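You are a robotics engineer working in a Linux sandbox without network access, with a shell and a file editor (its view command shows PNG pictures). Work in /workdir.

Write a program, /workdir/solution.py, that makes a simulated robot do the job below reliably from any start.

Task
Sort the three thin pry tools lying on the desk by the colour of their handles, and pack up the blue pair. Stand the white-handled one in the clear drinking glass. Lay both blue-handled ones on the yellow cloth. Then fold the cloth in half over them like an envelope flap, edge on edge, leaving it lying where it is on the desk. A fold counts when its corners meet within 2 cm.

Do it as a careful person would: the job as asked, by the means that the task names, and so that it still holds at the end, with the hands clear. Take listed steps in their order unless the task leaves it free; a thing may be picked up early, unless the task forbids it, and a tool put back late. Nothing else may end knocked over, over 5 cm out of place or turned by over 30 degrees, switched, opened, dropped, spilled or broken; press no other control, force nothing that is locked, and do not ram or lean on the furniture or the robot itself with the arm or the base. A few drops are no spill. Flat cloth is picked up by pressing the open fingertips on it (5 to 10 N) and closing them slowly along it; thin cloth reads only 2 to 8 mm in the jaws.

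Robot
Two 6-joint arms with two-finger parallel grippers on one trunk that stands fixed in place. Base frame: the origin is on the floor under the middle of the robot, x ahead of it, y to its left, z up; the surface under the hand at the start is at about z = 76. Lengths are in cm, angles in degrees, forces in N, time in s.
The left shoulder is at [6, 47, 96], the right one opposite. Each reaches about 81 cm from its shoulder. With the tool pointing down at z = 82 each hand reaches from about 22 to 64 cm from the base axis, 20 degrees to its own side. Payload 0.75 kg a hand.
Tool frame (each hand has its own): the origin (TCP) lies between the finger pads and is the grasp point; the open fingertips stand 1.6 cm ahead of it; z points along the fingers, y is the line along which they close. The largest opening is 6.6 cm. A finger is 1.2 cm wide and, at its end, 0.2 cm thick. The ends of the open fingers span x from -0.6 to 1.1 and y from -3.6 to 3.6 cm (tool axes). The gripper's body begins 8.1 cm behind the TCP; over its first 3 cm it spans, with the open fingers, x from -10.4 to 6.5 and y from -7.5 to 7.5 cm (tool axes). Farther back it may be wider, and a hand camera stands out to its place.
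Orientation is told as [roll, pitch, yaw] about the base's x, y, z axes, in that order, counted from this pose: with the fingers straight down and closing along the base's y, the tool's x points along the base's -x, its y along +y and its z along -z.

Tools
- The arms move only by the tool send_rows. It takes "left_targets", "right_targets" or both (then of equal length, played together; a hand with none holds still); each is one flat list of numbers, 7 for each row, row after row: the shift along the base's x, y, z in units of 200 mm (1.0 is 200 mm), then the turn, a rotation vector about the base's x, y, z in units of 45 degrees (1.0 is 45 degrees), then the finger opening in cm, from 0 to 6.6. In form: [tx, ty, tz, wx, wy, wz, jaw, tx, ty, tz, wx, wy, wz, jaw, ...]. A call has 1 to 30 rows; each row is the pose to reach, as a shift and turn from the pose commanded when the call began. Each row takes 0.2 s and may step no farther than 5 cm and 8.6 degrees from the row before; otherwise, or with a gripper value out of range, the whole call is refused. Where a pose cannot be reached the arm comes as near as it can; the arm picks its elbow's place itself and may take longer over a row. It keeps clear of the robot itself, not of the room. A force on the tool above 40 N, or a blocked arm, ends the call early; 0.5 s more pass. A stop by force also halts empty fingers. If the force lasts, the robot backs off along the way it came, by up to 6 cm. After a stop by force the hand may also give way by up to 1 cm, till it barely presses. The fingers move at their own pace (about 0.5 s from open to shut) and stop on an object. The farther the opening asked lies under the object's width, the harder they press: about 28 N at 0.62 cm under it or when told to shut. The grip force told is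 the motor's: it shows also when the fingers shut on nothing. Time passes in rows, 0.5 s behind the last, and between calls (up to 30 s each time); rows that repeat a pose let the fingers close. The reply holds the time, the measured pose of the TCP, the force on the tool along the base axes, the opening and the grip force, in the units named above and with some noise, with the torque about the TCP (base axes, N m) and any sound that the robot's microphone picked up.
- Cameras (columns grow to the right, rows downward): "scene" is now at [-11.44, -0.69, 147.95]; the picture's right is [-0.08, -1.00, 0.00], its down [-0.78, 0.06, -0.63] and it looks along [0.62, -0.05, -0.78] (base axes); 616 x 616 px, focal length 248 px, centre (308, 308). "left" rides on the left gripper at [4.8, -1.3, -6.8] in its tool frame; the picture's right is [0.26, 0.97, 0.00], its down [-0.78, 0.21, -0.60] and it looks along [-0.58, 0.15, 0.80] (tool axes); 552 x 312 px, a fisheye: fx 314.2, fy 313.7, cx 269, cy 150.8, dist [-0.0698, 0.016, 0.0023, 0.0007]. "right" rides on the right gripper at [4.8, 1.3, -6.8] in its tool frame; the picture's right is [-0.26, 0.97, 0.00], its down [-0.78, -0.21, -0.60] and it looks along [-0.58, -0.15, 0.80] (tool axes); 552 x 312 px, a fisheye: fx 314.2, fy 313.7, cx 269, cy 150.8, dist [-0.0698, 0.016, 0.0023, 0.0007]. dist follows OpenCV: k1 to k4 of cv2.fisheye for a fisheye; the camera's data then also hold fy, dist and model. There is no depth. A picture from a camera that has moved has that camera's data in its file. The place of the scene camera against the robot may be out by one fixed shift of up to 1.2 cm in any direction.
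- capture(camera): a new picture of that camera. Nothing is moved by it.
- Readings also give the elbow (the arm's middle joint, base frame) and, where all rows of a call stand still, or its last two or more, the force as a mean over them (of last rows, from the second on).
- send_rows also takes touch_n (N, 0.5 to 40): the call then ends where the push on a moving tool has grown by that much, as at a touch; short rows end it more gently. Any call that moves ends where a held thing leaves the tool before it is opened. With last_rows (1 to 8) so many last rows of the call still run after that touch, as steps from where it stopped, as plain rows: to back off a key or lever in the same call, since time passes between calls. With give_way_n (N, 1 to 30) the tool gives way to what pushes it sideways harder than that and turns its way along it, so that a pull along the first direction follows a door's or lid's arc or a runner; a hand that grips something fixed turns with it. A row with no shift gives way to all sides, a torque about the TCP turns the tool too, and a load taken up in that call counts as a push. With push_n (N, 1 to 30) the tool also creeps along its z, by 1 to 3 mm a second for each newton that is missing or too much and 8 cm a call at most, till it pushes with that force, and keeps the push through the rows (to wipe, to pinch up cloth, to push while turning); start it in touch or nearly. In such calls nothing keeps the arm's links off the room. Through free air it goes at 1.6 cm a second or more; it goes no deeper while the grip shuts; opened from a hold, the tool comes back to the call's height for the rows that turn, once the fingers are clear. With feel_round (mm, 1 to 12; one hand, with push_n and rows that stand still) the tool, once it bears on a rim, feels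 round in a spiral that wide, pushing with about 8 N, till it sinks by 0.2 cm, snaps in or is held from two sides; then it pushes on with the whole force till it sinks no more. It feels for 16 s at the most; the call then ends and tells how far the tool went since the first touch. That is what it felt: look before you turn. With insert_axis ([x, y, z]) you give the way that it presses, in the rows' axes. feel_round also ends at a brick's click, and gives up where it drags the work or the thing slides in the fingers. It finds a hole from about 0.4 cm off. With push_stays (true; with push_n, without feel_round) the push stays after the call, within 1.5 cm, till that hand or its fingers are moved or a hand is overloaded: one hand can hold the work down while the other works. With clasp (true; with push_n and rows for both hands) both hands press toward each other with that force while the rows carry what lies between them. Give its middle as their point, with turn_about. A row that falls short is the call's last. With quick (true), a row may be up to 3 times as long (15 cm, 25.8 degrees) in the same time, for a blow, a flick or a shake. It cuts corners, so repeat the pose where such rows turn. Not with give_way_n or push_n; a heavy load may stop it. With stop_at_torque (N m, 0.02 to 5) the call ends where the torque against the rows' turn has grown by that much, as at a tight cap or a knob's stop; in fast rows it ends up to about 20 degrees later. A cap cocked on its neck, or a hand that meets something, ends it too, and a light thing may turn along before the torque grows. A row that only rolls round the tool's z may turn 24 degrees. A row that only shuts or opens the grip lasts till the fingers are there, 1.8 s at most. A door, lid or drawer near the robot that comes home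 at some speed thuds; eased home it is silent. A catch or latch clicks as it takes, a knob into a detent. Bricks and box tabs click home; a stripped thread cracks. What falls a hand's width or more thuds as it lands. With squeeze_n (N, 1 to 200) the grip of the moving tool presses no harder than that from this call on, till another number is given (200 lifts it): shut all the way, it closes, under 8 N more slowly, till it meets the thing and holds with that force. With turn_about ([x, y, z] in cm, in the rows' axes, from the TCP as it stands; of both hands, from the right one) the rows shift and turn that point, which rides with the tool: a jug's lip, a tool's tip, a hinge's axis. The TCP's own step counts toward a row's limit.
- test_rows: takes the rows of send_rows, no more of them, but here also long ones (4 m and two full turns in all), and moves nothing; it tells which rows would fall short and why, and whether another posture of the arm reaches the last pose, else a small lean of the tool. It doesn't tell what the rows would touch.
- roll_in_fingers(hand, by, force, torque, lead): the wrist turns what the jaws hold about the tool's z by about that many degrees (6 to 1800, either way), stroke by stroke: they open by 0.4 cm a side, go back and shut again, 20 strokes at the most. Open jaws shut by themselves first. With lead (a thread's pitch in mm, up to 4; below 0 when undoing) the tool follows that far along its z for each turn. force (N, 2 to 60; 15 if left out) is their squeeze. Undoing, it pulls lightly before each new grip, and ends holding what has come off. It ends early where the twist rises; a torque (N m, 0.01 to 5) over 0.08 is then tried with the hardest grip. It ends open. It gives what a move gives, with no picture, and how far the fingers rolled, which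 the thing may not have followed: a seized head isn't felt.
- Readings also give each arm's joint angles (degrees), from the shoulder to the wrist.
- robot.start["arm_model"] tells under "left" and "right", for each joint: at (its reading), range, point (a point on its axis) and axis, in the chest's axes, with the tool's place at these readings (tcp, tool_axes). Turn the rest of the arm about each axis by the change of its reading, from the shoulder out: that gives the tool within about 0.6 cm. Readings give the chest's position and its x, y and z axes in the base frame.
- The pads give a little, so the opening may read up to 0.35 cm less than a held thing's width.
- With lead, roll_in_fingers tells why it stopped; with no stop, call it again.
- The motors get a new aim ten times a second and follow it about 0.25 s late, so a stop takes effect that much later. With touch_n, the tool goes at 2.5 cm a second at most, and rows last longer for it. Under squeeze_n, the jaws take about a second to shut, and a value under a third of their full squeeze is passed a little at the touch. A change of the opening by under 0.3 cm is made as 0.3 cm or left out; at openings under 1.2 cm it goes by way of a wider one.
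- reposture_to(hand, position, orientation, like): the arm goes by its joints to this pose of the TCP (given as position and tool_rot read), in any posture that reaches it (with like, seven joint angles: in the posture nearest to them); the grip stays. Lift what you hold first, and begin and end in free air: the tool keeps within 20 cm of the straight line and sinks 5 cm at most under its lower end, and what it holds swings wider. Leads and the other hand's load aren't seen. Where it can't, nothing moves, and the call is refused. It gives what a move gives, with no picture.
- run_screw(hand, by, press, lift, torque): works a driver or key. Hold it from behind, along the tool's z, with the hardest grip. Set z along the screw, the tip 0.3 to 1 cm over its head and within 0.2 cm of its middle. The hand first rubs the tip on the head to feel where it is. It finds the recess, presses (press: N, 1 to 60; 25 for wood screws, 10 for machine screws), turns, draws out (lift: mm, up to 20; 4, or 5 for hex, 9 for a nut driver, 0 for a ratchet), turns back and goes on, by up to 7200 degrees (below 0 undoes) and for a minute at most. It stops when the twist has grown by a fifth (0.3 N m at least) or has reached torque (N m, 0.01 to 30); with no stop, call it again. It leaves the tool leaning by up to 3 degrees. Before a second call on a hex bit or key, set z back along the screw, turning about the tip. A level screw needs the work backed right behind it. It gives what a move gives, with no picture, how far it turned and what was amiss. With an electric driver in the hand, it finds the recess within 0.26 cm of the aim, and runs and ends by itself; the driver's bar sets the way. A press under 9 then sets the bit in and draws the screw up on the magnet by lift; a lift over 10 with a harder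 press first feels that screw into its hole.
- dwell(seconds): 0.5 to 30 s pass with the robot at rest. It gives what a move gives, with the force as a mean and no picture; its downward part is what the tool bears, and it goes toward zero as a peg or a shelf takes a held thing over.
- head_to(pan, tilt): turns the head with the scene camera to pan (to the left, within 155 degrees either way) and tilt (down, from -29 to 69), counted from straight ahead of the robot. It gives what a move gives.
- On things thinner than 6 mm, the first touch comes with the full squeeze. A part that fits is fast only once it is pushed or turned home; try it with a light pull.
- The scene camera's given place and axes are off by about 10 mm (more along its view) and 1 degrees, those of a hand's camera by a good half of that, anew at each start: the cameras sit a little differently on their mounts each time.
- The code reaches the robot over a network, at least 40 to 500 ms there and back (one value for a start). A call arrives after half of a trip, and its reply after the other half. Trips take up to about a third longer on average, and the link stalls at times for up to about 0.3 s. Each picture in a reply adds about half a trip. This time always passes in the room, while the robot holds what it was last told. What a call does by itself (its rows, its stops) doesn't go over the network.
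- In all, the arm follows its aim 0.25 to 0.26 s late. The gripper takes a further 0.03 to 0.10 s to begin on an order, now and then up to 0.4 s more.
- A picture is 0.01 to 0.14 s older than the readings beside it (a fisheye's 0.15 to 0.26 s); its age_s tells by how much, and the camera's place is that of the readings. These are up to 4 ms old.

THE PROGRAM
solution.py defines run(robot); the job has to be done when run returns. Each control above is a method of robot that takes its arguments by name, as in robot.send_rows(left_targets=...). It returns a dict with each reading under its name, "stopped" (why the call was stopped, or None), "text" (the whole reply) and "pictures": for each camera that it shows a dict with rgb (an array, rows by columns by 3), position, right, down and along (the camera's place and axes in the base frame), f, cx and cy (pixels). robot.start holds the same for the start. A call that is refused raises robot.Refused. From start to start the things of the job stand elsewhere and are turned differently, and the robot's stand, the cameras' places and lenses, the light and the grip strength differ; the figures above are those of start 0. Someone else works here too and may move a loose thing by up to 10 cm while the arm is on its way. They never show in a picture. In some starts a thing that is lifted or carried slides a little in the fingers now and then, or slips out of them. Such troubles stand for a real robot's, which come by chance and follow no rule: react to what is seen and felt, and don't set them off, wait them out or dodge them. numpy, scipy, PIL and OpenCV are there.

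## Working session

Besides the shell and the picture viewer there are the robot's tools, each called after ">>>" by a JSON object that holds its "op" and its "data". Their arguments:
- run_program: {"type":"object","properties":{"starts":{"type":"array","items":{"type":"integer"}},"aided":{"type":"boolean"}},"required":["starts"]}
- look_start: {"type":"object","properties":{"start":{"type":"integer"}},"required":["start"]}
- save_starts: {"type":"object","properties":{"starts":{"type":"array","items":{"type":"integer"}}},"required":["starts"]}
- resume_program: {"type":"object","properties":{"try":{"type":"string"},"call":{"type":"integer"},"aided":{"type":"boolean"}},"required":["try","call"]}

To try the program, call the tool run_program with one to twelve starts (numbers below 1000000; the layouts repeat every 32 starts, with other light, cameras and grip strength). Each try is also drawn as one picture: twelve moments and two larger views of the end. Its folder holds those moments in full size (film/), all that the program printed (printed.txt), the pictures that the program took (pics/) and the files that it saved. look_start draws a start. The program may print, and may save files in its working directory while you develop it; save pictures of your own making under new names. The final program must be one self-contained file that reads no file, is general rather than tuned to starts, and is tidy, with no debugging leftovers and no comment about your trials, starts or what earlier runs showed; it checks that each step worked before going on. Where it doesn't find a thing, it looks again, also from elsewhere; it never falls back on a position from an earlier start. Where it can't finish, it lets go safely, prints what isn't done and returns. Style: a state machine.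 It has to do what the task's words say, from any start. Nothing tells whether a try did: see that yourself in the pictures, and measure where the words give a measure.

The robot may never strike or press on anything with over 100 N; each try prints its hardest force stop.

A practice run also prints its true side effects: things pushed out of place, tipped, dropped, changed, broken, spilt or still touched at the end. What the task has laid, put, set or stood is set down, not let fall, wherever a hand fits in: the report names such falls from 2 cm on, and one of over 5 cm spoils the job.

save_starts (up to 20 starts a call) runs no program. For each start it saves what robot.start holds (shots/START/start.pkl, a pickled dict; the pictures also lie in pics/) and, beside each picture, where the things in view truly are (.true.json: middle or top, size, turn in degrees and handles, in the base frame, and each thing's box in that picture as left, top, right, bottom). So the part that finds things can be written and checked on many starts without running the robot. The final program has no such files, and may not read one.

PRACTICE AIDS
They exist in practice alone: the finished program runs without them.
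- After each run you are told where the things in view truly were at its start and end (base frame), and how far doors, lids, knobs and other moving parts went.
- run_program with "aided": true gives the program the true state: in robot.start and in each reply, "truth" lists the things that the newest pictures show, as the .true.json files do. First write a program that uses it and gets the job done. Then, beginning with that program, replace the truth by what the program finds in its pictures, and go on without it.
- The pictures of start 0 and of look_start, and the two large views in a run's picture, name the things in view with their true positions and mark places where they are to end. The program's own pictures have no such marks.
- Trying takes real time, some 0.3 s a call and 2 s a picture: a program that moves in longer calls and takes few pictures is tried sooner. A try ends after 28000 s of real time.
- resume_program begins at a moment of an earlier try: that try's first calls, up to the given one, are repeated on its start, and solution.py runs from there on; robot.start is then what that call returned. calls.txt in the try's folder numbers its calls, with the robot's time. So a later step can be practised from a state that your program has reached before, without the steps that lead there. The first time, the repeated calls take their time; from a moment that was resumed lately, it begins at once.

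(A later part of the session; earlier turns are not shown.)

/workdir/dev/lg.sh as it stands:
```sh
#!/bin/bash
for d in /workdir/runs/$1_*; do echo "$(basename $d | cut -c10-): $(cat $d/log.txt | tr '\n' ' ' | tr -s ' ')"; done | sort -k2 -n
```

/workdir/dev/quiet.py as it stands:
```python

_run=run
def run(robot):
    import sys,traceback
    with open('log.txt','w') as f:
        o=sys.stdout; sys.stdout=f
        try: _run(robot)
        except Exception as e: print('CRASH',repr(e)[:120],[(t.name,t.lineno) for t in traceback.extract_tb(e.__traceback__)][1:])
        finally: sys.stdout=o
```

>>> {"op": "run_program", "data": {"starts": [0,21,11], "aided": true}}

```text
start 0: the program ran to its end; ended at 349 s after 314 calls; force stops 1, the hardest at 40 N; side effects: none; picture: runs/025_start0/film.png
truly, at the start (base frame, cm): pry tool middle [30.3, 24.0, 76.4], turned -90.0 degrees; beaker top [47.5, 18.4, 77.2], turned -120.0 degrees; pry tool middle [30.3, 19.0, 76.4], turned -90.0 degrees; microfibre cloth middle [40.3, -7.3, 76.3], its own corners [[23.8, 9.7, 76.3], [23.5, -22.7, 76.4], [55.8, -23.5, 76.5], [56.0, 8.7, 76.7]], 100% lying open; pry tool middle [30.3, 14.0, 76.4], turned -90.0 degrees; right desk area top [40.2, -7.2, 76.0], turned -90.0 degrees; rinsing glass middle [47.5, 18.4, 80.6], turned -120.0 degrees; task lamp switch middle [54.6, -26.2, 78.8], slid to 0.0 (shut 0.0, open 0.7); joystick middle [66.9, 14.8, 89.3], turned to -0.0 degrees (shut 0.0, open -12.0); coin button middle [67.9, 27.0, 87.5], slid to -0.0 (shut 0.0, open 0.3); start button middle [64.6, 7.4, 81.1], slid to -0.0 (shut 0.0, open 0.3); select button middle [67.5, 2.4, 81.1], slid to -0.0 (shut 0.0, open 0.3); b button middle [72.7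, 3.9, 85.8], slid to -0.0 (shut 0.0, open 0.3); arcade control panel middle [72.1, 8.9, 85.3], turned to -0.0 degrees (shut 0.0, open 75.0); screen link lead middle [78.6, 31.4, 98.8]; a button middle [74.9, 0.8, 86.0], slid to -0.0 (shut 0.0, open 0.3)
truly, at the end (base frame, cm): pry tool middle [48.4, 19.3, 82.6], turned 148.0 degrees; microfibre cloth middle [32.1, -6.9, 76.7], its own corners [[24.3, 9.8, 76.3], [23.8, -21.5, 76.4], [23.8, -22.3, 76.9], [24.9, 9.4, 77.0]], 52% lying open; right desk area top [40.2, -7.2, 76.0], turned -90.0 degrees; rinsing glass middle [47.5, 18.4, 80.6], turned -120.0 degrees; task lamp switch middle [54.6, -26.2, 78.8], slid to 0.0 (shut 0.0, open 0.7); joystick middle [66.9, 14.8, 89.3], turned to -0.0 degrees (shut 0.0, open -12.0); blue nippers middle [63.2, 45.8, 76.7], turned -129.0 degrees; circuit board middle [65.9, 39.8, 76.9], turned -38.0 degrees
truly, parts that move: task lamp switch slides from 0 (shut) to 7 (open) mm: 0 at the start, 0 to 0 on the way, 0 at the end; joystick turns from 0 (shut) to -12 (open) degrees: -0 at the start, -0 to -0 on the way, -0 at the end; coin button slides from 0 (shut) to 3 (open) mm: -0 at the start, -0 to -0 on the way, -0 at the end; start button slides from 0 (shut) to 3 (open) mm: -0 at the start, -0 to -0 on the way, -0 at the end; select button slides from 0 (shut) to 3 (open) mm: -0 at the start, -0 to -0 on the way, -0 at the end; b button slides from 0 (shut) to 3 (open) mm: -0 at the start, -0 to -0 on the way, -0 at the end; arcade control panel turns from 0 (shut) to 75 (open) degrees: -0 at the start, -0 to -0 on the way, -0 at the end; a button slides from 0 (shut) to 3 (open) mm: -0 at the start, -0 to -0 on the way, -0 at the end

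start 21: the program ran to its end; ended at 379 s after 295 calls; force stops 0; side effects: none; picture: runs/025_start21/film.png
truly, at the start (base frame, cm): pry tool middle [30.3, 24.0, 76.4], turned -90.0 degrees; beaker top [49.1, 15.3, 77.2], turned -165.0 degrees; pry tool middle [30.3, 19.0, 76.4], turned -90.0 degrees; microfibre cloth middle [40.3, -7.3, 76.3], its own corners [[23.8, 9.7, 76.3], [23.5, -22.7, 76.4], [55.8, -23.5, 76.5], [56.0, 8.7, 76.7]], 100% lying open; pry tool middle [30.3, 14.0, 76.4], turned -90.0 degrees; right desk area top [40.2, -7.2, 76.0], turned -90.0 degrees; coin button middle [67.9, 27.0, 87.5], slid to -0.0 (shut 0.0, open 0.3); rinsing glass middle [49.1, 15.3, 80.6], turned -165.0 degrees; task lamp switch middle [54.6, -26.2, 78.8], slid to 0.0 (shut 0.0, open 0.7); nippers handle middle [60.3, 46.7, 76.7], turned to -0.0 degrees (shut 0.0, open 14.0); joystick middle [66.9, 14.8, 89.3], turned to -0.0 degrees (shut 0.0, open -12.0); blue nippers middle [63.2, 45.8, 76.7], turned -129.0 degrees; circuit board middle [65.9, 39.8, 76.9], turned -38.0 degrees; screen link lead middle [78.6, 31.4, 98.8]; video plug middle [69.1, 42.5, 76.8], turned -38.0 degrees; board power plug middle [70.2, 40.9, 76.7], turned -38.0 degrees
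truly, at the end (base frame, cm): pry tool middle [48.6, 16.8, 82.6], turned 111.0 degrees; beaker top [47.8, 15.9, 77.2], turned -173.0 degrees; microfibre cloth middle [32.9, -6.8, 76.6], its own corners [[24.6, 9.9, 76.3], [24.3, -22.5, 76.5], [25.3, -22.4, 77.0], [26.1, 9.5, 77.0]], 51% lying open; right desk area top [40.2, -7.2, 76.0], turned -90.0 degrees; rinsing glass middle [47.8, 15.9, 80.6], turned -173.0 degrees; joystick middle [66.9, 14.8, 89.3], turned to -0.0 degrees (shut 0.0, open -12.0); nippers handle middle [60.3, 46.7, 76.7], turned to -0.0 degrees (shut 0.0, open 14.0); blue nippers middle [63.2, 45.8, 76.7], turned -129.0 degrees; circuit board middle [65.9, 39.8, 76.9], turned -38.0 degrees
truly, parts that move: coin button slides from 0 (shut) to 3 (open) mm: -0 at the start, -0 to -0 on the way, -0 at the end; task lamp switch slides from 0 (shut) to 7 (open) mm: 0 at the start, 0 to 0 on the way, 0 at the end; nippers handle turns from 0 (shut) to 14 (open) degrees: -0 at the start, -0 to -0 on the way, -0 at the end; joystick turns from 0 (shut) to -12 (open) degrees: -0 at the start, -0 to -0 on the way, -0 at the end; select button slides from 0 (shut) to 3 (open) mm: -0 at the start, -0 to -0 on the way, -0 at the end; b button slides from 0 (shut) to 3 (open) mm: -0 at the start, -0 to -0 on the way, -0 at the end; a button slides from 0 (shut) to 3 (open) mm: -0 at the start, -0 to -0 on the way, -0 at the end; r button slides from 0 (shut) to 3 (open) mm: -0 at the start, -0 to -0 on the way, -0 at the end

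start 11: the program ran to its end; ended at 396 s after 328 calls; force stops 6, the hardest at 50 N; side effects: none; picture: runs/025_start11/film.png
truly, at the start (base frame, cm): pry tool middle [59.6, -32.7, 76.4], turned -135.0 degrees; beaker top [64.8, -51.4, 77.2], turned 140.0 degrees; pry tool middle [56.0, -36.2, 76.4], turned -135.0 degrees; microfibre cloth middle [44.5, -61.9, 76.3], its own corners [[44.8, -38.3, 76.3], [21.8, -61.0, 76.4], [44.1, -84.4, 76.5], [67.0, -61.7, 76.7]], 100% lying open; pry tool middle [52.5, -39.8, 76.4], turned -135.0 degrees; right desk area top [44.5, -61.8, 76.0], turned -135.0 degrees; rinsing glass middle [64.8, -51.4, 80.6], turned 140.0 degrees
truly, at the end (base frame, cm): pry tool middle [65.9, -51.1, 82.6], turned 88.0 degrees; beaker top [64.8, -51.4, 77.2], turned 140.0 degrees; pry tool middle [39.7, -58.0, 76.8], turned -58.0 degrees; microfibre cloth middle [44.5, -61.9, 76.3], its own corners [[44.7, -38.3, 76.3], [21.8, -61.1, 76.4], [44.1, -84.4, 76.5], [67.0, -61.7, 76.7]], 100% lying open; pry tool middle [37.8, -55.7, 76.8], turned -58.0 degrees; right desk area top [44.5, -61.8, 76.0], turned -135.0 degrees
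truly, parts that move: task lamp switch slides from 0 (shut) to 7 (open) mm: 0 at the start, 0 to 0 on the way, 0 at the end; start button slides from 0 (shut) to 3 (open) mm: -0 at the start, -0 to -0 on the way, -0 at the end; b button slides from 0 (shut) to 3 (open) mm: -0 at the start, -0 to -0 on the way, -0 at the end; joystick turns from 0 (shut) to -12 (open) degrees: -0 at the start, -0 to -0 on the way, -0 at the end; arcade control panel turns from 0 (shut) to 75 (open) degrees: -0 at the start, -0 to -0 on the way, -0 at the end; y button slides from 0 (shut) to 3 (open) mm: -0 at the start, -0 to -0 on the way, -0 at the end; select button slides from 0 (shut) to 3 (open) mm: -0 at the start, -0 to -0 on the way, -0 at the end; a button slides from 0 (shut) to 3 (open) mm: -0 at the start, -0 to -0 on the way, -0 at the end
```

```bash
cd /workdir; dev/lg.sh 025
```

```text
11: 0 {} pick_white: the white tool is not where it was pinch_corners: stopped in row 1 (right hand): the force on the tool passed its limit at 44 N (the readings are from after the stop); the commanded pose is now the measured one pinch_corners: stopped in row 1 (right hand): the force on the tool passed its limit at 49 N (the readings are from after the stop); the commanded pose is now the measured one pinch_corners: stopped in row 1 (right hand): the force on the tool passed its limit at 44 N (the readings are from after the stop); the commanded pose is now the measured one pinch_corners: stopped in row 1 (right hand): the force on the tool passed its limit at 48 N (the readings are from after the stop); the commanded pose is now the measured one pinch_corners: stopped in row 1 (right hand): the force on the tool passed its limit at 40 N (the readings are from after the stop); the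 commanded pose is now the measured one pinch_corners: stopped in row 1 (right hand): the force on the tool passed its limit at 50 N (the readings are from after the stop); the commanded pose is now the measured one Not done: fold the cloth 
21: 1 {} pick_blue: the blue tool is not where it was z 77.0 76.8 [0.41, 0.7] LAID [ 1.5 -0.4 0.7] [1. 0.1 0.5] 1.7 1.1 low [24.6 9.9] [ 24.3 -22.5] Done. 
0: 2 {} pick_blue: the blue tool is not where it was pinch_corners: stopped in row 1 (right hand): the force on the tool passed its limit at 40 N (the readings are from after the stop); the commanded pose is now the measured one z 77.2 76.7 [0.26, 0.7] LAID [ 0.6 -0.4 0.7] [ 0. -0.8 0.5] 1.0 0.9 low [24.3 9.8] [ 23.8 -21.5] Done. 
```

```bash
cd /workdir; ls; ls dev; wc -l dev/m.py dev/v0.py dev/v1.py dev/v2.py dev/t.py dev/d.py dev/quiet.py; cat dev/mk2.sh; cat dev/m.py
```

```text
__pycache__
dev
pics
runs
shots
solution.py
start0
a.png
cam.py
caps.py
d.py
e1.py
e10.py
e11.py
e12.py
e13.py
e14.py
e15.py
e2.py
e3.py
e4.py
e5.py
e6.py
e7.py
e8.py
e9.py
f0.py
f1.py
f2.py
g1.py
g2.py
h.py
lg.sh
lib0.py
lib1.py
m.py
m0.png
m1.png
m2.png
mk.sh
mk2.sh
mont.py
mont2.py
quiet.py
summ.py
t.py
t1.py
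t2.py
t3.py
t4.py
t5.py
t6.py
t7.py
t8.py
tick
tr.py
v0.py
v1.py
v2.py
  255 dev/m.py
   87 dev/v0.py
  173 dev/v1.py
   41 dev/v2.py
  465 dev/t.py
   41 dev/d.py
    9 dev/quiet.py
 1071 total
#!/bin/bash
cd /workdir; rm -rf dev/tick; mkdir -m 777 dev/tick; cd dev; cat m.py v0.py v1.py v2.py $(for n in "$@"; do echo $n.py; done) quiet.py > ../solution.py; python3 -m py_compile ../solution.py
import cv2
import numpy as np
from scipy import ndimage, optimize
from scipy.spatial.transform import Rotation


# ---------------------------------------------------------------- geometry

DOWN = np.diag([-1.0, 1.0, -1.0])       # tool axes with the fingers straight down
FINGERTIP = np.array([0.0, 0.0, 1.6])   # between the fingertips, in the tool frame
HAND_LENGTH = 21.6                      # from the wrist to the fingertips
REACH = 58.0                            # from the shoulder to the wrist, arm not stretched
OPEN = 6.6

# A pose is one vector: fingertips x, y, z; yaw; lean of the fingers toward x and y; jaw.
XY, XYZ, Z, YAW, LEAN, JAW = slice(0, 2), slice(0, 3), 2, 3, slice(4, 6), 6


def heading(degrees):
    return np.array([np.cos(np.radians(degrees)), np.sin(np.radians(degrees))])


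def bearing(vector):
    return np.degrees(np.arctan2(vector[1], vector[0]))


def wrap(degrees):
    return (degrees + 180.0) % 360.0 - 180.0


def length(vector):
    return float(np.linalg.norm(vector))


def pose(xy, z, yaw, lean=(0.0, 0.0), jaw=OPEN):
    return np.array([xy[0], xy[1], z, yaw, lean[0], lean[1], jaw], float)


def changed(q, xy=None, z=None, yaw=None, lean=None, jaw=None):
    q = q.copy()
    for part, value in ((XY, xy), (Z, z), (YAW, yaw), (LEAN, lean), (JAW, jaw)):
        if value is not None:
            q[part] = value
    return q


def leaning(lean):
    return Rotation.from_rotvec([lean[1], -lean[0], 0.0], degrees=True).as_matrix()


def axes_of(q):
    return leaning(q[LEAN]) @ Rotation.from_euler("z", q[YAW], degrees=True).as_matrix() @ DOWN


def tcp_of(q):
    return q[XYZ] - axes_of(q) @ FINGERTIP


def turn_between(a, b):
    return Rotation.from_matrix(axes_of(b) @ axes_of(a).T).as_rotvec(degrees=True)


def glide(a, b, step=3.0, turn=7.0):
    """Evenly spaced poses after a, up to b."""
    rows = max(length(tcp_of(b) - tcp_of(a)) / step,
               (abs(b[YAW] - a[YAW]) + length(b[LEAN] - a[LEAN])) / turn, 1.0)
    return list(np.linspace(a, b, int(np.ceil(rows)) + 1)[1:])


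# ---------------------------------------------------------------- arms

class Setback(Exception):
    """A step did not work; the job goes on from a new look."""


class Arm:
    def __init__(self, side, start):
        self.side = side
        self.shoulder = (np.array(start["chest position"])
                         + np.array(start["chest axes"]).T @ start["arm_model"][side]["point"][1])
        self.camera_shift = np.zeros(3)
        self.aim = pose((0.0, 0.0), 0.0, 0.0)
        self.read(start)
        self.aim = changed(self.at, jaw=min(self.gap, OPEN))
        self.eye = self.axes.T @ (np.array(start["pictures"][side]["position"]) - self.tcp)

    def read(self, reply):
        side = self.side
        self.tcp = np.array(reply[side + "_position"], float)
        self.axes = Rotation.from_euler("xyz", reply[side + "_tool_rot"], degrees=True).as_matrix() @ DOWN
        self.gap = reply[side + "_finger_gap"]
        self.force = np.array(reply.get(side + "_mean force", reply[side + "_ft_force"]), float)
        fingers = self.axes[:, 2]
        lean = np.degrees(np.arccos(np.clip(-fingers[2], -1, 1))) * heading(bearing(fingers))
        yaw = bearing((leaning(lean).T @ self.axes @ DOWN)[:, 0])
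        tip = self.tcp + self.axes @ FINGERTIP
        self.at = pose(tip, tip[2], self.aim[YAW] + wrap(yaw - self.aim[YAW]), lean, self.aim[JAW])

    @property
    def lag(self):
        return self.at[XYZ] - self.aim[XYZ]

    @property
    def holding(self):
        return self.aim[JAW] == 0.0 and self.gap > 0.12

    def wrist(self, q):
        return q[XYZ] - HAND_LENGTH * axes_of(q)[:, 2]

    def stretch(self, q):
        return length(self.wrist(q) - self.shoulder)

    def drawn_in(self, q):
        """The pose, moved toward the shoulder as far as it takes to be in reach."""
        offset = self.wrist(q) - self.shoulder
        room = np.sqrt(max(REACH ** 2 - offset[Z] ** 2, 0.0))
        return changed(q, xy=q[XY] - max(length(offset[XY]) - room, 0.0) * heading(bearing(offset)))

    def twist(self, q):
        """How far the pose turns the hand from the middle of the wrist's range."""
        return wrap(q[YAW] - bearing(self.wrist(q) - self.shoulder))

    def unwound(self, q):
        """The same pose with its yaw counted the way the wrist can get there."""
        return changed(q, yaw=bearing(self.wrist(q) - self.shoulder) + self.twist(q))

    def viewpoint(self, point, distance, yaw, off_fingers=27.0, jaw=OPEN):
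        """The steepest pose in reach whose camera sees the point so many degrees off the fingers' axis."""
        ray = np.array([-np.sin(np.radians(off_fingers)), -self.eye[1] / 10.0, np.cos(np.radians(off_fingers))])
        for slant in range(16, 52, 3):
            q = pose((0.0, 0.0), 0.0, yaw, (slant - off_fingers) * heading(yaw), jaw)
            q[XYZ] = point - axes_of(q) @ (self.eye - FINGERTIP + distance * ray)
            if self.stretch(q) < REACH - 1.0:
                break
        return self.unwound(q)

    def rows(self, path):
        origin = tcp_of(self.aim)
        return [float(v) for q in path
                for v in (*(tcp_of(q) - origin) / 20.0, *turn_between(self.aim, q) / 45.0, q[JAW])]


class Rig:
    """Moves the arms and keeps track of what they were last told."""

    def __init__(self, robot):
        self.robot = robot
        self.arms = [Arm(side, robot.start) for side in ("left", "right")]

    def read(self, reply):
        for arm in self.arms:
            arm.read(reply)

    def can_follow(self, arm, path):
        picks = np.unique(np.linspace(0, len(path) - 1, 30).round().astype(int))
        try:
            reply = self.robot.test_rows(**{arm.side + "_targets": arm.rows([path[i] for i in picks])})
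        except self.robot.Refused:
            return False
        return "fall short" not in reply["text"]

    def play(self, paths):
        """Plays one list of poses for each arm, all together."""
        count = max(len(path) for path in paths.values())
        paths = {arm: path + path[-1:] * (count - len(path)) for arm, path in paths.items()}
        for first in range(0, count, 30):
            parts = {arm: path[first:first + 30] for arm, path in paths.items()}
            reply = self.robot.send_rows(**{arm.side + "_targets": arm.rows(part) for arm, part in parts.items()})
            for arm, part in parts.items():
                arm.aim = part[-1].copy()
            self.read(reply)
            trouble = reply["stopped"] or next((key for key in reply if "out of reach" in key), None)
            if trouble:
                for arm in parts:
                    arm.aim = arm.at.copy()
                raise Setback(trouble)

    def move(self, arm, *poses, step=3.0, rest=0):
        path = [arm.aim]
        for q in poses:
            path += glide(path[-1], q, step)
        self.play({arm: path[1:] + path[-1:] * rest})

    def shift(self, arm, by, step=3.0, rest=0):
        q = arm.aim.copy()
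        q[XYZ] += by
        self.move(arm, q, step=step, rest=rest)

    def route(self, arm, q, height):
        """Up to the height, across, and down to the pose."""
        q = arm.unwound(q)
        above = [arm.drawn_in(changed(end, z=height)) if end[Z] < height else end for end in (arm.aim, q)]
        path = [arm.aim]
        for stop in (*above, q):
            if length(stop - path[-1]) > 1e-6:
                path += glide(path[-1], stop)
        return path[1:] or [q]

    def travel(self, arm, q, height):
        self.play({arm: self.route(arm, q, height)})

    def steer(self, goals, step=0.6, within=0.2):
        """Brings each arm's fingertips to its point in short moves that make up for the lag as it changes."""
        lags = {arm: arm.lag for arm in goals}
        moves = max(length(goal - arm.at[XYZ]) for arm, goal in goals.items()) / step + 8
        for _ in range(int(moves)):
            paths = {}
            for arm, goal in goals.items():
                error = goal - arm.at[XYZ]
                if length(error) > within and length(arm.lag - lags[arm]) < 4.5:
                    q = arm.aim.copy()
                    q[XY] += error[XY] * step / max(length(error[XY]), step)
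                    q[Z] += np.clip(error[Z], -step, step)
                    paths[arm] = [q]
            if not paths:
                return
            self.play(paths)

    def press(self, arm, spot, force):
        """Lowers the fingertips onto a spot in small steps until they bear on it."""
        top, first_force = arm.at[Z], arm.force[2]
        free_force, free_lag = first_force, arm.lag[Z]
        for _ in range(26):
            high = arm.at[Z] > spot[Z] + 0.9
            sideways = np.clip(spot[XY] - arm.at[XY], -0.2, 0.2) * high
            self.shift(arm, (*sideways, -0.25), rest=2)
            if high or top - arm.at[Z] < 0.25:
                free_force, free_lag = arm.force[2], arm.lag[Z]
            elif arm.lag[Z] - free_lag < 0.08:
                free_force, free_lag = min(arm.force[2], free_force + 1.0), arm.lag[Z]
            elif arm.force[2] - free_force > force - 1.5:
                return
            if arm.force[2] - first_force > 25.0 or arm.at[Z] < spot[Z] - 1.5:
                break
        raise Setback("no touch at the height of the desk")

    def ease(self, arm):
        """Takes the load off fingertips that bear on something."""
        touch = arm.at[Z]
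        self.shift(arm, (0.0, 0.0, 0.4), rest=2)
        for _ in range(12):
            if arm.at[Z] > touch + 0.04:
                return
            self.shift(arm, (0.0, 0.0, 0.25), rest=2)

    def grip(self, arm, jaws):
        """Goes through finger openings without moving the hand."""
        try:
            self.play({arm: [changed(arm.aim, jaw=jaw) for jaw in jaws]})
        except Setback:
            self.play({arm: [changed(arm.aim, jaw=jaws[-1])] * 4})

    def look(self, arm):
        self.play({arm: [arm.aim]})
        return View(self.robot.capture(camera=arm.side)["pictures"][arm.side], arm.axes @ arm.camera_shift)
```

```bash
cd /workdir; cat dev/t.py
```

```text
# ---------------------------------------------------------------- the job

DESK = 76.0
CLOTH_TOP = DESK + 0.4
LOW, CLEAR, HIGH = DESK + 6.0, DESK + 17.0, DESK + 24.0     # heights to travel at
GRIP_FROM_BUTT = {"white": 2.7, "blue": 4.2}
PACKING_DEPTHS = (9.5, 6.5)                                 # of the blue tools, from the cloth's near edge
PINCH_JAW, PINCH_GAP, PINCH_FORCE = 3.5, 0.7, 7.0           # the outer finger starts just beyond the tip
LEFT, RIGHT = 1, -1
SEARCH = ((0, 0), (0, 10), (0, -10), (10, 0), (-6, 0), (10, 14), (10, -14), (0, 22), (0, -22), (20, 0))
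FOLD = {2: dict(peak=13.0, lift=1.5, short=2.2, inside=1.3, out=15.0, bow=0.0),
        1: dict(peak=12.0, lift=1.5, short=2.2, inside=0.5, out=15.0, bow=0.0),
        0: dict(peak=10.0, lift=1.5, short=2.2, inside=0.5, out=15.0, bow=0.0)}


class Cloth:
    """The spread cloth. Its near edge stays; its far edge is folded over onto that."""

    def __init__(self, corners):
        edges = np.roll(corners, 1, axis=0) - corners
        self.size = np.linalg.norm(edges, axis=1).mean()
        self.middle = corners.mean(axis=0)
        self.ahead = bearing(self.middle - min(corners + edges / 2, key=length))

    def vector(self, far, left):
        return far * heading(self.ahead) + left * heading(self.ahead + 90.0)

    def point(self, depth, left):
        return self.middle + self.vector(depth - self.size / 2, left)

    def place(self, point):
        """A point's depth behind the near edge and its distance to the left of the middle."""
        offset = point - self.point(0.0, 0.0)
        return offset @ heading(self.ahead), offset @ heading(self.ahead + 90.0)

    def near_corner(self, side):
        return self.point(0.0, side * self.size / 2)

    def far_corner(self, side):
        return self.point(self.size, side * self.size / 2)

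    def will_cover(self, tool):
        ends = [self.place(tool.point(along)) for along in (0.0, TOOL_LENGTH)]
        return all(1.5 < depth < self.size / 2 - 1.5 and abs(left) < self.size / 2 - 1.0 for depth, left in ends)


class Job:
    """A state machine: each state is a method that returns the next one."""

    def __init__(self, robot):
        self.robot = robot
        self.rig = Rig(robot)
        self.todo = ["stand the white tool in the glass", "lay both blue tools on the cloth", "fold the cloth"]
        self.arm = None             # the arm that handles the tools
        self.cloth = None
        self.scene_shift = np.zeros(3)
        self.tool_spot = None       # where to begin looking for a tool
        self.picked_at = None
        self.glass = None
        self.leans_toward = None
        self.packed = []
        self.loose = [RIGHT, LEFT]  # the sides whose far corner is still to be folded over
        self.grips = {}
        self.after_setback = {self.stand_white: self.pick_white, self.lay_blue: self.pick_blue,
                              self.check_white: self.pick_white, self.carry_flap: self.pinch_corners}

    def run(self):
        state, setbacks = self.look_round, {}
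        while state:
            try:
                state = state()
            except (Setback, self.robot.Refused) as trouble:
                print(f"{state.__name__}: {trouble}")
                setbacks[state] = setbacks.get(state, 0) + 1
                state = self.recover(state) if setbacks[state] < 6 else None
        self.finish()

    # ------------------------------------------------------------ states

    def look_round(self):
        """Finds the cloth, checks the hand cameras over it and chooses the arm for the tools."""
        self.park()
        scene = self.see_cloth()
        blue = [tool.middle for tool in blue_tools(scene, self.cloth.middle, 45.0, DESK, 0.15)]
        blue.sort(key=lambda middle: length(middle - self.cloth.middle))
        self.tool_spot = blue[0] if blue else self.cloth.point(7.0, self.cloth.size / 2 + 8.0)
        self.arm = min(self.rig.arms, key=lambda arm: length(self.tool_spot - arm.shoulder[XY]))
        for arm in sorted(self.rig.arms, key=lambda arm: arm is self.arm):
            self.check_camera(arm)
            if arm is not self.arm:
                self.park()
        self.align_scene_camera()
        return self.find_glass

    def find_glass(self):
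        for view, point in self.views_round(self.tool_spot):
            glass, share = find_glass(view, point + self.cloth.vector(8.0, 0.0), 16.0, DESK)
            if share > 0.45 and self.cloth.place(glass)[0] < self.cloth.size and self.see_glass(glass, 24.0, 26.0):
                return self.stand_white if self.arm.holding else self.pick_white
        raise Setback("the glass is not to be seen")

    def pick_white(self):
        self.pick("white")
        return self.stand_white

    def stand_white(self):
        """Tips the hand until the tool hangs blade down, and sets it on the bottom of the glass."""
        arm, rig = self.arm, self.rig
        if not self.see_glass(self.glass, 20.0, 18.0):
            return self.find_glass
        standing, path = self.way_into_glass()
        rig.play({arm: path})
        rig.steer({arm: standing[XYZ] + [0.0, 0.0, GLASS_HEIGHT + 0.5]}, 1.0, 0.3)
        rig.steer({arm: standing[XYZ]}, 0.8)
        self.expect_held()
        rig.grip(arm, [1.3, 1.6, 2.0, 2.5, 3.5, 3.5])
        rig.shift(arm, [0.0, 0.0, 3.0] - 4.0 * axes_of(arm.aim)[:, 2], 1.5)
        rig.move(arm, arm.drawn_in(changed(arm.aim, z=HIGH, lean=arm.aim[LEAN] / 2, jaw=OPEN)))
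        return self.check_white

    def check_white(self):
        for distance in (24.0, 19.0, 29.0):
            view = self.see_glass(self.glass, distance, 24.0)
            if view and bar_across_rim(view, self.glass, self.leans_toward, DESK) > 0.75:
                self.todo.pop(0)
                return self.pick_blue
        raise Setback("the white tool is not to be seen in the glass")

    def pick_blue(self):
        self.pick("blue")
        return self.lay_blue

    def lay_blue(self):
        """Sets the tool down along the near edge, on the half of the cloth that stays."""
        arm, rig, cloth = self.arm, self.rig, self.cloth
        taken = [cloth.place(tool.middle)[0] for tool in self.packed]
        depth = max(PACKING_DEPTHS, key=lambda depth: min((abs(depth - other) for other in taken), default=depth))
        side = np.sign(cloth.place(arm.shoulder[XY])[1])
        for left in side * np.arange(2.5, 10.0, 0.5):
            laid = pose(cloth.point(depth, left), self.picked_at[Z] + 0.7, cloth.ahead - 90.0 * side, jaw=0.0)
            if arm.stretch(laid) < REACH - 1.0:
                break
        path = rig.route(arm, changed(laid, z=LOW), LOW)
        if any(length(q[XY] + along * heading(q[YAW]) - self.glass) < GLASS_RADIUS + 2.0
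               for q in path for along in (0.0, 5.0, 9.5)):
            path = rig.route(arm, changed(laid, z=LOW), CLEAR)
        rig.play({arm: path})
        below = Plan(rig.look(arm), laid[XY], 3.5, CLOTH_TOP, 0.1)
        if yellow(below.rgb[below.seen & ~finger(below.rgb)]).mean() < 0.7:
            self.park()
            self.see_cloth()
            raise Setback("the cloth is not under the tool")
        rig.steer({arm: laid[XYZ] + [0.0, 0.0, 1.2]}, 1.0, 0.3)
        rig.steer({arm: laid[XYZ]}, 0.4)
        self.expect_held()
        rig.grip(arm, [1.3, 1.6, 2.0, 2.0])
        rig.shift(arm, (0.0, 0.0, 6.0), 1.5)
        return self.check_blue

    def check_blue(self):
        arm, cloth = self.arm, self.cloth
        spot = arm.at[XY] + 2.0 * heading(arm.aim[YAW])
        self.rig.travel(arm, arm.viewpoint(np.r_[spot, CLOTH_TOP], 24.0, arm.aim[YAW], 28.0), LOW)
        tools = blue_tools(self.rig.look(arm), spot, 16.0, CLOTH_TOP, 0.1)
        self.packed = [tool for tool in tools if cloth.will_cover(tool)]
        if len(self.packed) < 2:
            return self.pick_blue
        self.todo.pop(0)
        return self.pinch_corners

    def pinch_corners(self):
        """Takes the loose far corners: both at once where both arms reach, else one after the other."""
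        left, right = self.rig.arms
        self.park()
        if len(self.loose) == 2:
            self.see_cloth()
        self.grips = {left: LEFT, right: RIGHT}
        if len(self.loose) < 2 or any(self.pinch_pose(arm, self.cloth.far_corner(side), self.cloth.ahead + 45.0 * side)
                                      is None for arm, side in self.grips.items()):
            arm = min(self.rig.arms, key=lambda arm: length(self.cloth.middle - arm.shoulder[XY]))
            self.grips = {arm: self.loose[0]}
        for arm, side in self.grips.items():
            self.pinch(arm, side)
        return self.carry_flap

    def carry_flap(self):
        """Carries the held corners over in an arch and lays them on the near corners."""
        rig, cloth, grips = self.rig, self.cloth, self.grips
        p = FOLD[len(grips) + len(self.loose) - 2]
        targets = {arm: cloth.near_corner(side) for arm, side in grips.items()}

        def over_target(arm, short, height):
            return np.r_[targets[arm] + cloth.vector(short, -grips[arm] * p["inside"]), DESK + height]

        arches = {}
        for arm, side in grips.items():
            outward = cloth.ahead - side * p["out"]
            end = changed(arm.aim, yaw=arm.aim[YAW] + wrap(outward - self.outward[arm]), lean=cloth.vector(5.0, 0.0))
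            end[XYZ] = over_target(arm, 8.0, 8.0 + p["lift"])
            arches[arm] = arch(arm.at, end, DESK + p["peak"] + 1.0)
        rig.play(arches)
        for short, height in ((5.0, 5.0 + p["lift"]), (p["short"] + 0.8, 3.3), (p["short"], 2.3)):
            for arm, side in grips.items():
                found = cloth_corner(rig.look(arm), targets[arm], cloth.ahead + 135.0 * side, CLOTH_TOP)
                if found:
                    targets[arm] = found[0]
            rig.steer({arm: over_target(arm, short, height) for arm in grips}, 0.7)
        if not all(arm.holding for arm in grips):
            raise Setback("a corner slipped out of the fingers")
        rig.play({arm: list(np.linspace(arm.aim, changed(arm.aim, jaw=3.0), 6)[1:]) for arm in grips})
        rig.play({arm: glide(arm.aim, changed(arm.aim, xy=arm.aim[XY] + cloth.vector(-1.5, 0.0), z=arm.aim[Z] + 8.0), 1.0)
                  for arm in grips})
        self.loose = [side for side in self.loose if side not in grips.values()]
        self.grips = {}
        return self.pinch_corners if self.loose else self.check_fold

    def check_fold(self):
        self.park()
        corners = find_cloth(self.see_scene(), DESK)
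        if corners is not None:
            depth = np.ptp([self.cloth.place(corner)[0] for corner in corners])
            if depth < 0.62 * self.cloth.size:
                self.todo.pop(0)
        return None

    # ------------------------------------------------------------ looking

    def see_scene(self):
        return View(self.robot.capture(camera="scene")["pictures"]["scene"], self.scene_shift)

    def see_cloth(self):
        """Turns the head to the spread cloth and notes where it lies."""
        for pan in (None, 0.0, -40.0, 40.0, -80.0, 80.0):
            if pan is not None:
                self.robot.head_to(pan=pan, tilt=50.0)
            scene = self.see_scene()
            corners = find_cloth(scene, DESK)
            if corners is None:
                continue
            sight = np.r_[corners.mean(axis=0), DESK] - scene.origin
            if sight @ scene.axes[2] < 0.998 * length(sight):
                self.robot.head_to(pan=bearing(sight), tilt=bearing([length(sight[XY]), -sight[Z]]))
                scene = self.see_scene()
                corners = find_cloth(scene, DESK)
            if corners is not None:
                self.cloth = Cloth(corners)
                return scene
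        raise Setback("the cloth is not to be seen")

    def check_camera(self, arm):
        """Measures where a hand's camera sits, with the fingertips against the bright cloth."""
        yaw = bearing(self.cloth.middle - arm.shoulder[XY])
        for back in (5.0, 8.0, 2.0):
            hover = pose(self.cloth.middle - back * heading(yaw), LOW + 1.0, yaw)
            if arm.stretch(hover) < REACH:
                self.rig.travel(arm, hover, CLEAR)
                arm.camera_shift = np.zeros(3)
                shift = camera_shift(self.rig.look(arm), arm)
                if shift is not None:
                    arm.camera_shift = shift
                    return

    def align_scene_camera(self):
        """Corrects the scene camera by a corner of the cloth that the hand sees from close by."""
        arm, cloth = self.arm, self.cloth
        side = np.sign(cloth.place(self.tool_spot)[1])
        corner = cloth.near_corner(side)
        self.rig.travel(arm, arm.viewpoint(np.r_[corner, CLOTH_TOP], 19.0, cloth.ahead, 24.0), LOW)
        found = cloth_corner(self.rig.look(arm), corner, cloth.ahead + 135.0 * side, CLOTH_TOP, 7.0)
        if found:
            self.scene_shift[XY] += found[0] - corner
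            cloth.middle += found[0] - corner
            self.tool_spot = self.tool_spot + found[0] - corner

    def views_round(self, spot):
        """Looks at a spot of the desk from above, and then at its surroundings."""
        arm = self.arm
        for offset in SEARCH:
            point = spot + self.cloth.vector(*offset)
            q = arm.viewpoint(np.r_[point, DESK], 31.0, self.cloth.ahead, 23.0, 0.0 if arm.holding else OPEN)
            if arm.stretch(q) < REACH and self.cloth.place(point)[0] < self.cloth.size - 3.0:
                self.rig.travel(arm, q, CLEAR)
                yield self.rig.look(arm), point

    def see_glass(self, near, distance, off_fingers):
        """Looks down into the glass until it is where the hand looks; returns that view, or None."""
        arm = self.arm
        for _ in range(4):
            yaw = bearing(near - arm.shoulder[XY])
            rim = np.r_[near, DESK + GLASS_HEIGHT]
            self.rig.travel(arm, arm.viewpoint(rim, distance, yaw, off_fingers, 0.0 if arm.holding else OPEN), CLEAR)
            view = self.rig.look(arm)
            glass, share = find_glass(view, near, 11.0, DESK)
            if share < 0.55 or self.cloth.place(glass)[0] > self.cloth.size + 2.0:
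                return None
            if length(glass - near) < 2.0:
                self.glass = glass
                return view
            near = glass
        return None

    def loose_tool(self, view, colour, near, half):
        """The tool of that colour that lies nearest to a point and is not yet where it belongs, or None."""
        if colour == "white":
            tools = white_tools(view, near, half, DESK)
            tools = [tool for tool in tools if tool.score > max(0.65, tools[0].score - 0.05)]
        else:
            tools = [tool for tool in blue_tools(view, near, half, DESK, 0.1)
                     if tool.score > 0.5 and not self.cloth.will_cover(tool)]
        return min(tools, key=lambda tool: length(tool.middle - near), default=None)

    # ------------------------------------------------------------ handling

    def park(self):
        self.rig.play({arm: self.rig.route(arm, pose(arm.shoulder[XY] + 30.0 * heading(-30.0 * np.sign(arm.shoulder[1])),
                                                     HIGH + 3.0, 0.0, jaw=0.0 if arm.holding else OPEN), HIGH)
                       for arm in self.rig.arms})

    def pick(self, colour):
        """Finds a tool, comes down on its handle while watching that it stays, and lifts it."""
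        arm, rig = self.arm, self.rig
        for view, point in self.views_round(self.tool_spot):
            tool = self.loose_tool(view, colour, point, 22.0)
            if tool:
                rig.travel(arm, arm.viewpoint(np.r_[tool.middle, DESK], 21.0, tool.yaw, 29.0), CLEAR)
                tool = self.loose_tool(rig.look(arm), colour, tool.middle, 14.0)
            if tool:
                break
        else:
            raise Setback(f"no {colour} tool is to be seen")
        self.tool_spot = tool.middle
        for height, allowed in ((4.2, 2.0), (2.0, 0.8)):
            handle = tool.point(GRIP_FROM_BUTT[colour])
            if height > 3.0:
                rig.move(arm, arm.unwound(pose(handle, LOW, tool.yaw, jaw=4.0)), step=2.0)
            else:
                rig.move(arm, changed(arm.aim, yaw=arm.aim[YAW] + wrap(tool.yaw - arm.at[YAW])))
            rig.steer({arm: np.r_[handle, DESK + height]}, 1.0, 0.3)
            seen = self.loose_tool(rig.look(arm), colour, tool.middle, 10.0)
            if not seen or length(seen.middle - tool.middle) > allowed or abs(wrap(seen.yaw - tool.yaw)) > 10.0:
                raise Setback(f"the {colour} tool is not where it was")
            tool = seen
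        rig.press(arm, np.r_[tool.point(GRIP_FROM_BUTT[colour]), DESK], 3.5)
        self.picked_at = arm.at.copy()
        rig.ease(arm)
        rig.grip(arm, [3.0, 2.0, 1.2, 0.0, 0.0, 0.0, 0.0])
        self.expect_held()
        rig.shift(arm, (0.0, 0.0, 4.0), 1.0)
        self.expect_held()

    def expect_held(self):
        if not 0.3 < self.arm.gap < 1.0:
            raise Setback("the tool is not in the fingers")

    def way_into_glass(self):
        """The pose in which the held tool stands in the glass, and a path to a point above that."""
        arm = self.arm
        tip = np.array([GRIP_FROM_BUTT["white"] - TOOL_LENGTH, 0.0, -TOOL_RADIUS])
        for toward in self.cloth.ahead + np.array([90.0, 75.0, 60.0, 45.0, 30.0, 15.0, 0.0, -30.0, -60.0, -90.0]):
            standing = pose((0.0, 0.0), 0.0, toward + 180.0, 68.0 * heading(toward), 0.0)
            standing[XYZ] = np.r_[self.glass - 1.2 * heading(toward), DESK + GLASS_FLOOR + 0.3] - axes_of(standing) @ tip
            standing = arm.unwound(standing)
            above = changed(standing, z=standing[Z] + GLASS_HEIGHT + 3.0)
            path = self.rig.route(arm, above, above[Z])
            if arm.stretch(standing) < REACH - 2.0 and self.rig.can_follow(arm, path + glide(above, standing)):
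                self.leans_toward = toward
                return standing, path
        raise Setback("the hand cannot get to the glass")

    def pinch_pose(self, arm, corner, outward):
        """Fingers astride a corner, along its diagonal, leaning no more than the reach needs; or None."""
        spot = corner + (PINCH_GAP - PINCH_JAW / 2) * heading(outward)
        yaw = min(outward + 90.0, outward - 90.0, key=lambda yaw: abs(wrap(yaw - bearing(spot - arm.shoulder[XY]))))
        for lean in range(28):
            q = arm.unwound(pose(spot, CLOTH_TOP, yaw, lean * heading(yaw), PINCH_JAW))
            if arm.stretch(q) < REACH - 0.5:
                return q
        return None

    def pinch(self, arm, side):
        """Slides a far corner against the outer finger, so that its tip rises into the jaws."""
        rig, cloth = self.rig, self.cloth
        corner, outward, half = cloth.far_corner(side), cloth.ahead + 45.0 * side, 7.0
        if len(self.loose) == 1:
            landed = cloth.near_corner(-side)
            corner = landed + cloth.size * heading(bearing(corner - landed) - 8.0 * side)
            outward, half = cloth.ahead, 11.0
        yaw = bearing(corner - arm.shoulder[XY])
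        for distance in (21.0, 28.0):
            rig.travel(arm, arm.viewpoint(np.r_[corner, CLOTH_TOP], distance, yaw, 24.0), CLEAR)
            found = cloth_corner(rig.look(arm), corner, outward, CLOTH_TOP, half)
            if found:
                break
        else:
            raise Setback("a far corner of the cloth is not to be seen")
        corner = found[0]
        if len(self.loose) == 1:
            outward = found[1]
        q = self.pinch_pose(arm, corner, outward)
        if q is None:
            raise Setback("a far corner of the cloth is out of reach")
        offset = q[XY] - corner
        rig.move(arm, arm.drawn_in(changed(q, z=LOW, jaw=PINCH_JAW + 1.0)), step=2.0)
        for height in (3.1, 1.5):
            rig.steer({arm: np.r_[corner + offset, CLOTH_TOP + height]}, 1.0, 0.25)
            found = cloth_corner(rig.look(arm), corner, outward, CLOTH_TOP, 3.5)
            if found:
                corner = found[0]
        rig.move(arm, changed(arm.aim, jaw=PINCH_JAW))
        rig.steer({arm: np.r_[corner + offset, CLOTH_TOP + 1.4]}, 0.4)
        rig.press(arm, np.r_[corner + offset, CLOTH_TOP], PINCH_FORCE)
        rig.grip(arm, [*np.arange(PINCH_JAW - 0.4, 1.1, -0.4), 0.0, 0.0, 0.0, 0.0])
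        if not arm.holding:
            raise Setback("the fingers missed the cloth")
        self.outward[arm] = outward

    outward = {}

    # ------------------------------------------------------------ setbacks

    def recover(self, state):
        """Gets the hands clear after a setback and tells where to go on."""
        try:
            if state in (self.stand_white, self.lay_blue, self.find_glass) and self.arm.holding:
                self.rise(self.arm)
                return state
            self.let_go()
        except (Setback, self.robot.Refused) as trouble:
            print(f"recovering: {trouble}")
        return self.after_setback.get(state, state)

    def rise(self, arm):
        if arm.at[Z] < CLEAR:
            self.rig.move(arm, arm.drawn_in(changed(arm.aim, z=arm.aim[Z] + CLEAR - arm.at[Z])), step=1.5)

    def let_go(self):
        for arm in self.rig.arms:
            if arm.aim[JAW] == 0.0:
                self.rig.grip(arm, [1.3, 2.0, 3.0, 3.0])
            self.rise(arm)

    def finish(self):
        try:
            if self.arm and self.arm.holding and not self.grips:
                self.rig.travel(self.arm, changed(self.picked_at, z=LOW, jaw=0.0), CLEAR)
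                self.rig.steer({self.arm: self.picked_at[XYZ] + [0.0, 0.0, 0.4]})
            self.let_go()
            self.park()
        except (Setback, self.robot.Refused) as trouble:
            print(f"parking: {trouble}")
        print("Not done: " + "; ".join(self.todo) if self.todo else "Done.")


def arch(start, end, top, rows=34):
    """Poses from start to end along an arch whose top has the given height."""
    rise, fall = max(top - start[Z], 0.1), max(top - end[Z], 0.1)
    middle = rise ** (2 / 3) / (rise ** (2 / 3) + fall ** (2 / 3))
    return [changed(start + u * (end - start), z=top - rise * abs(u / middle - 1.0) ** 1.5, jaw=0.0)
            for u in np.linspace(0.0, 1.0, rows + 1)[1:]]


def run(robot):
    Job(robot).run()
```

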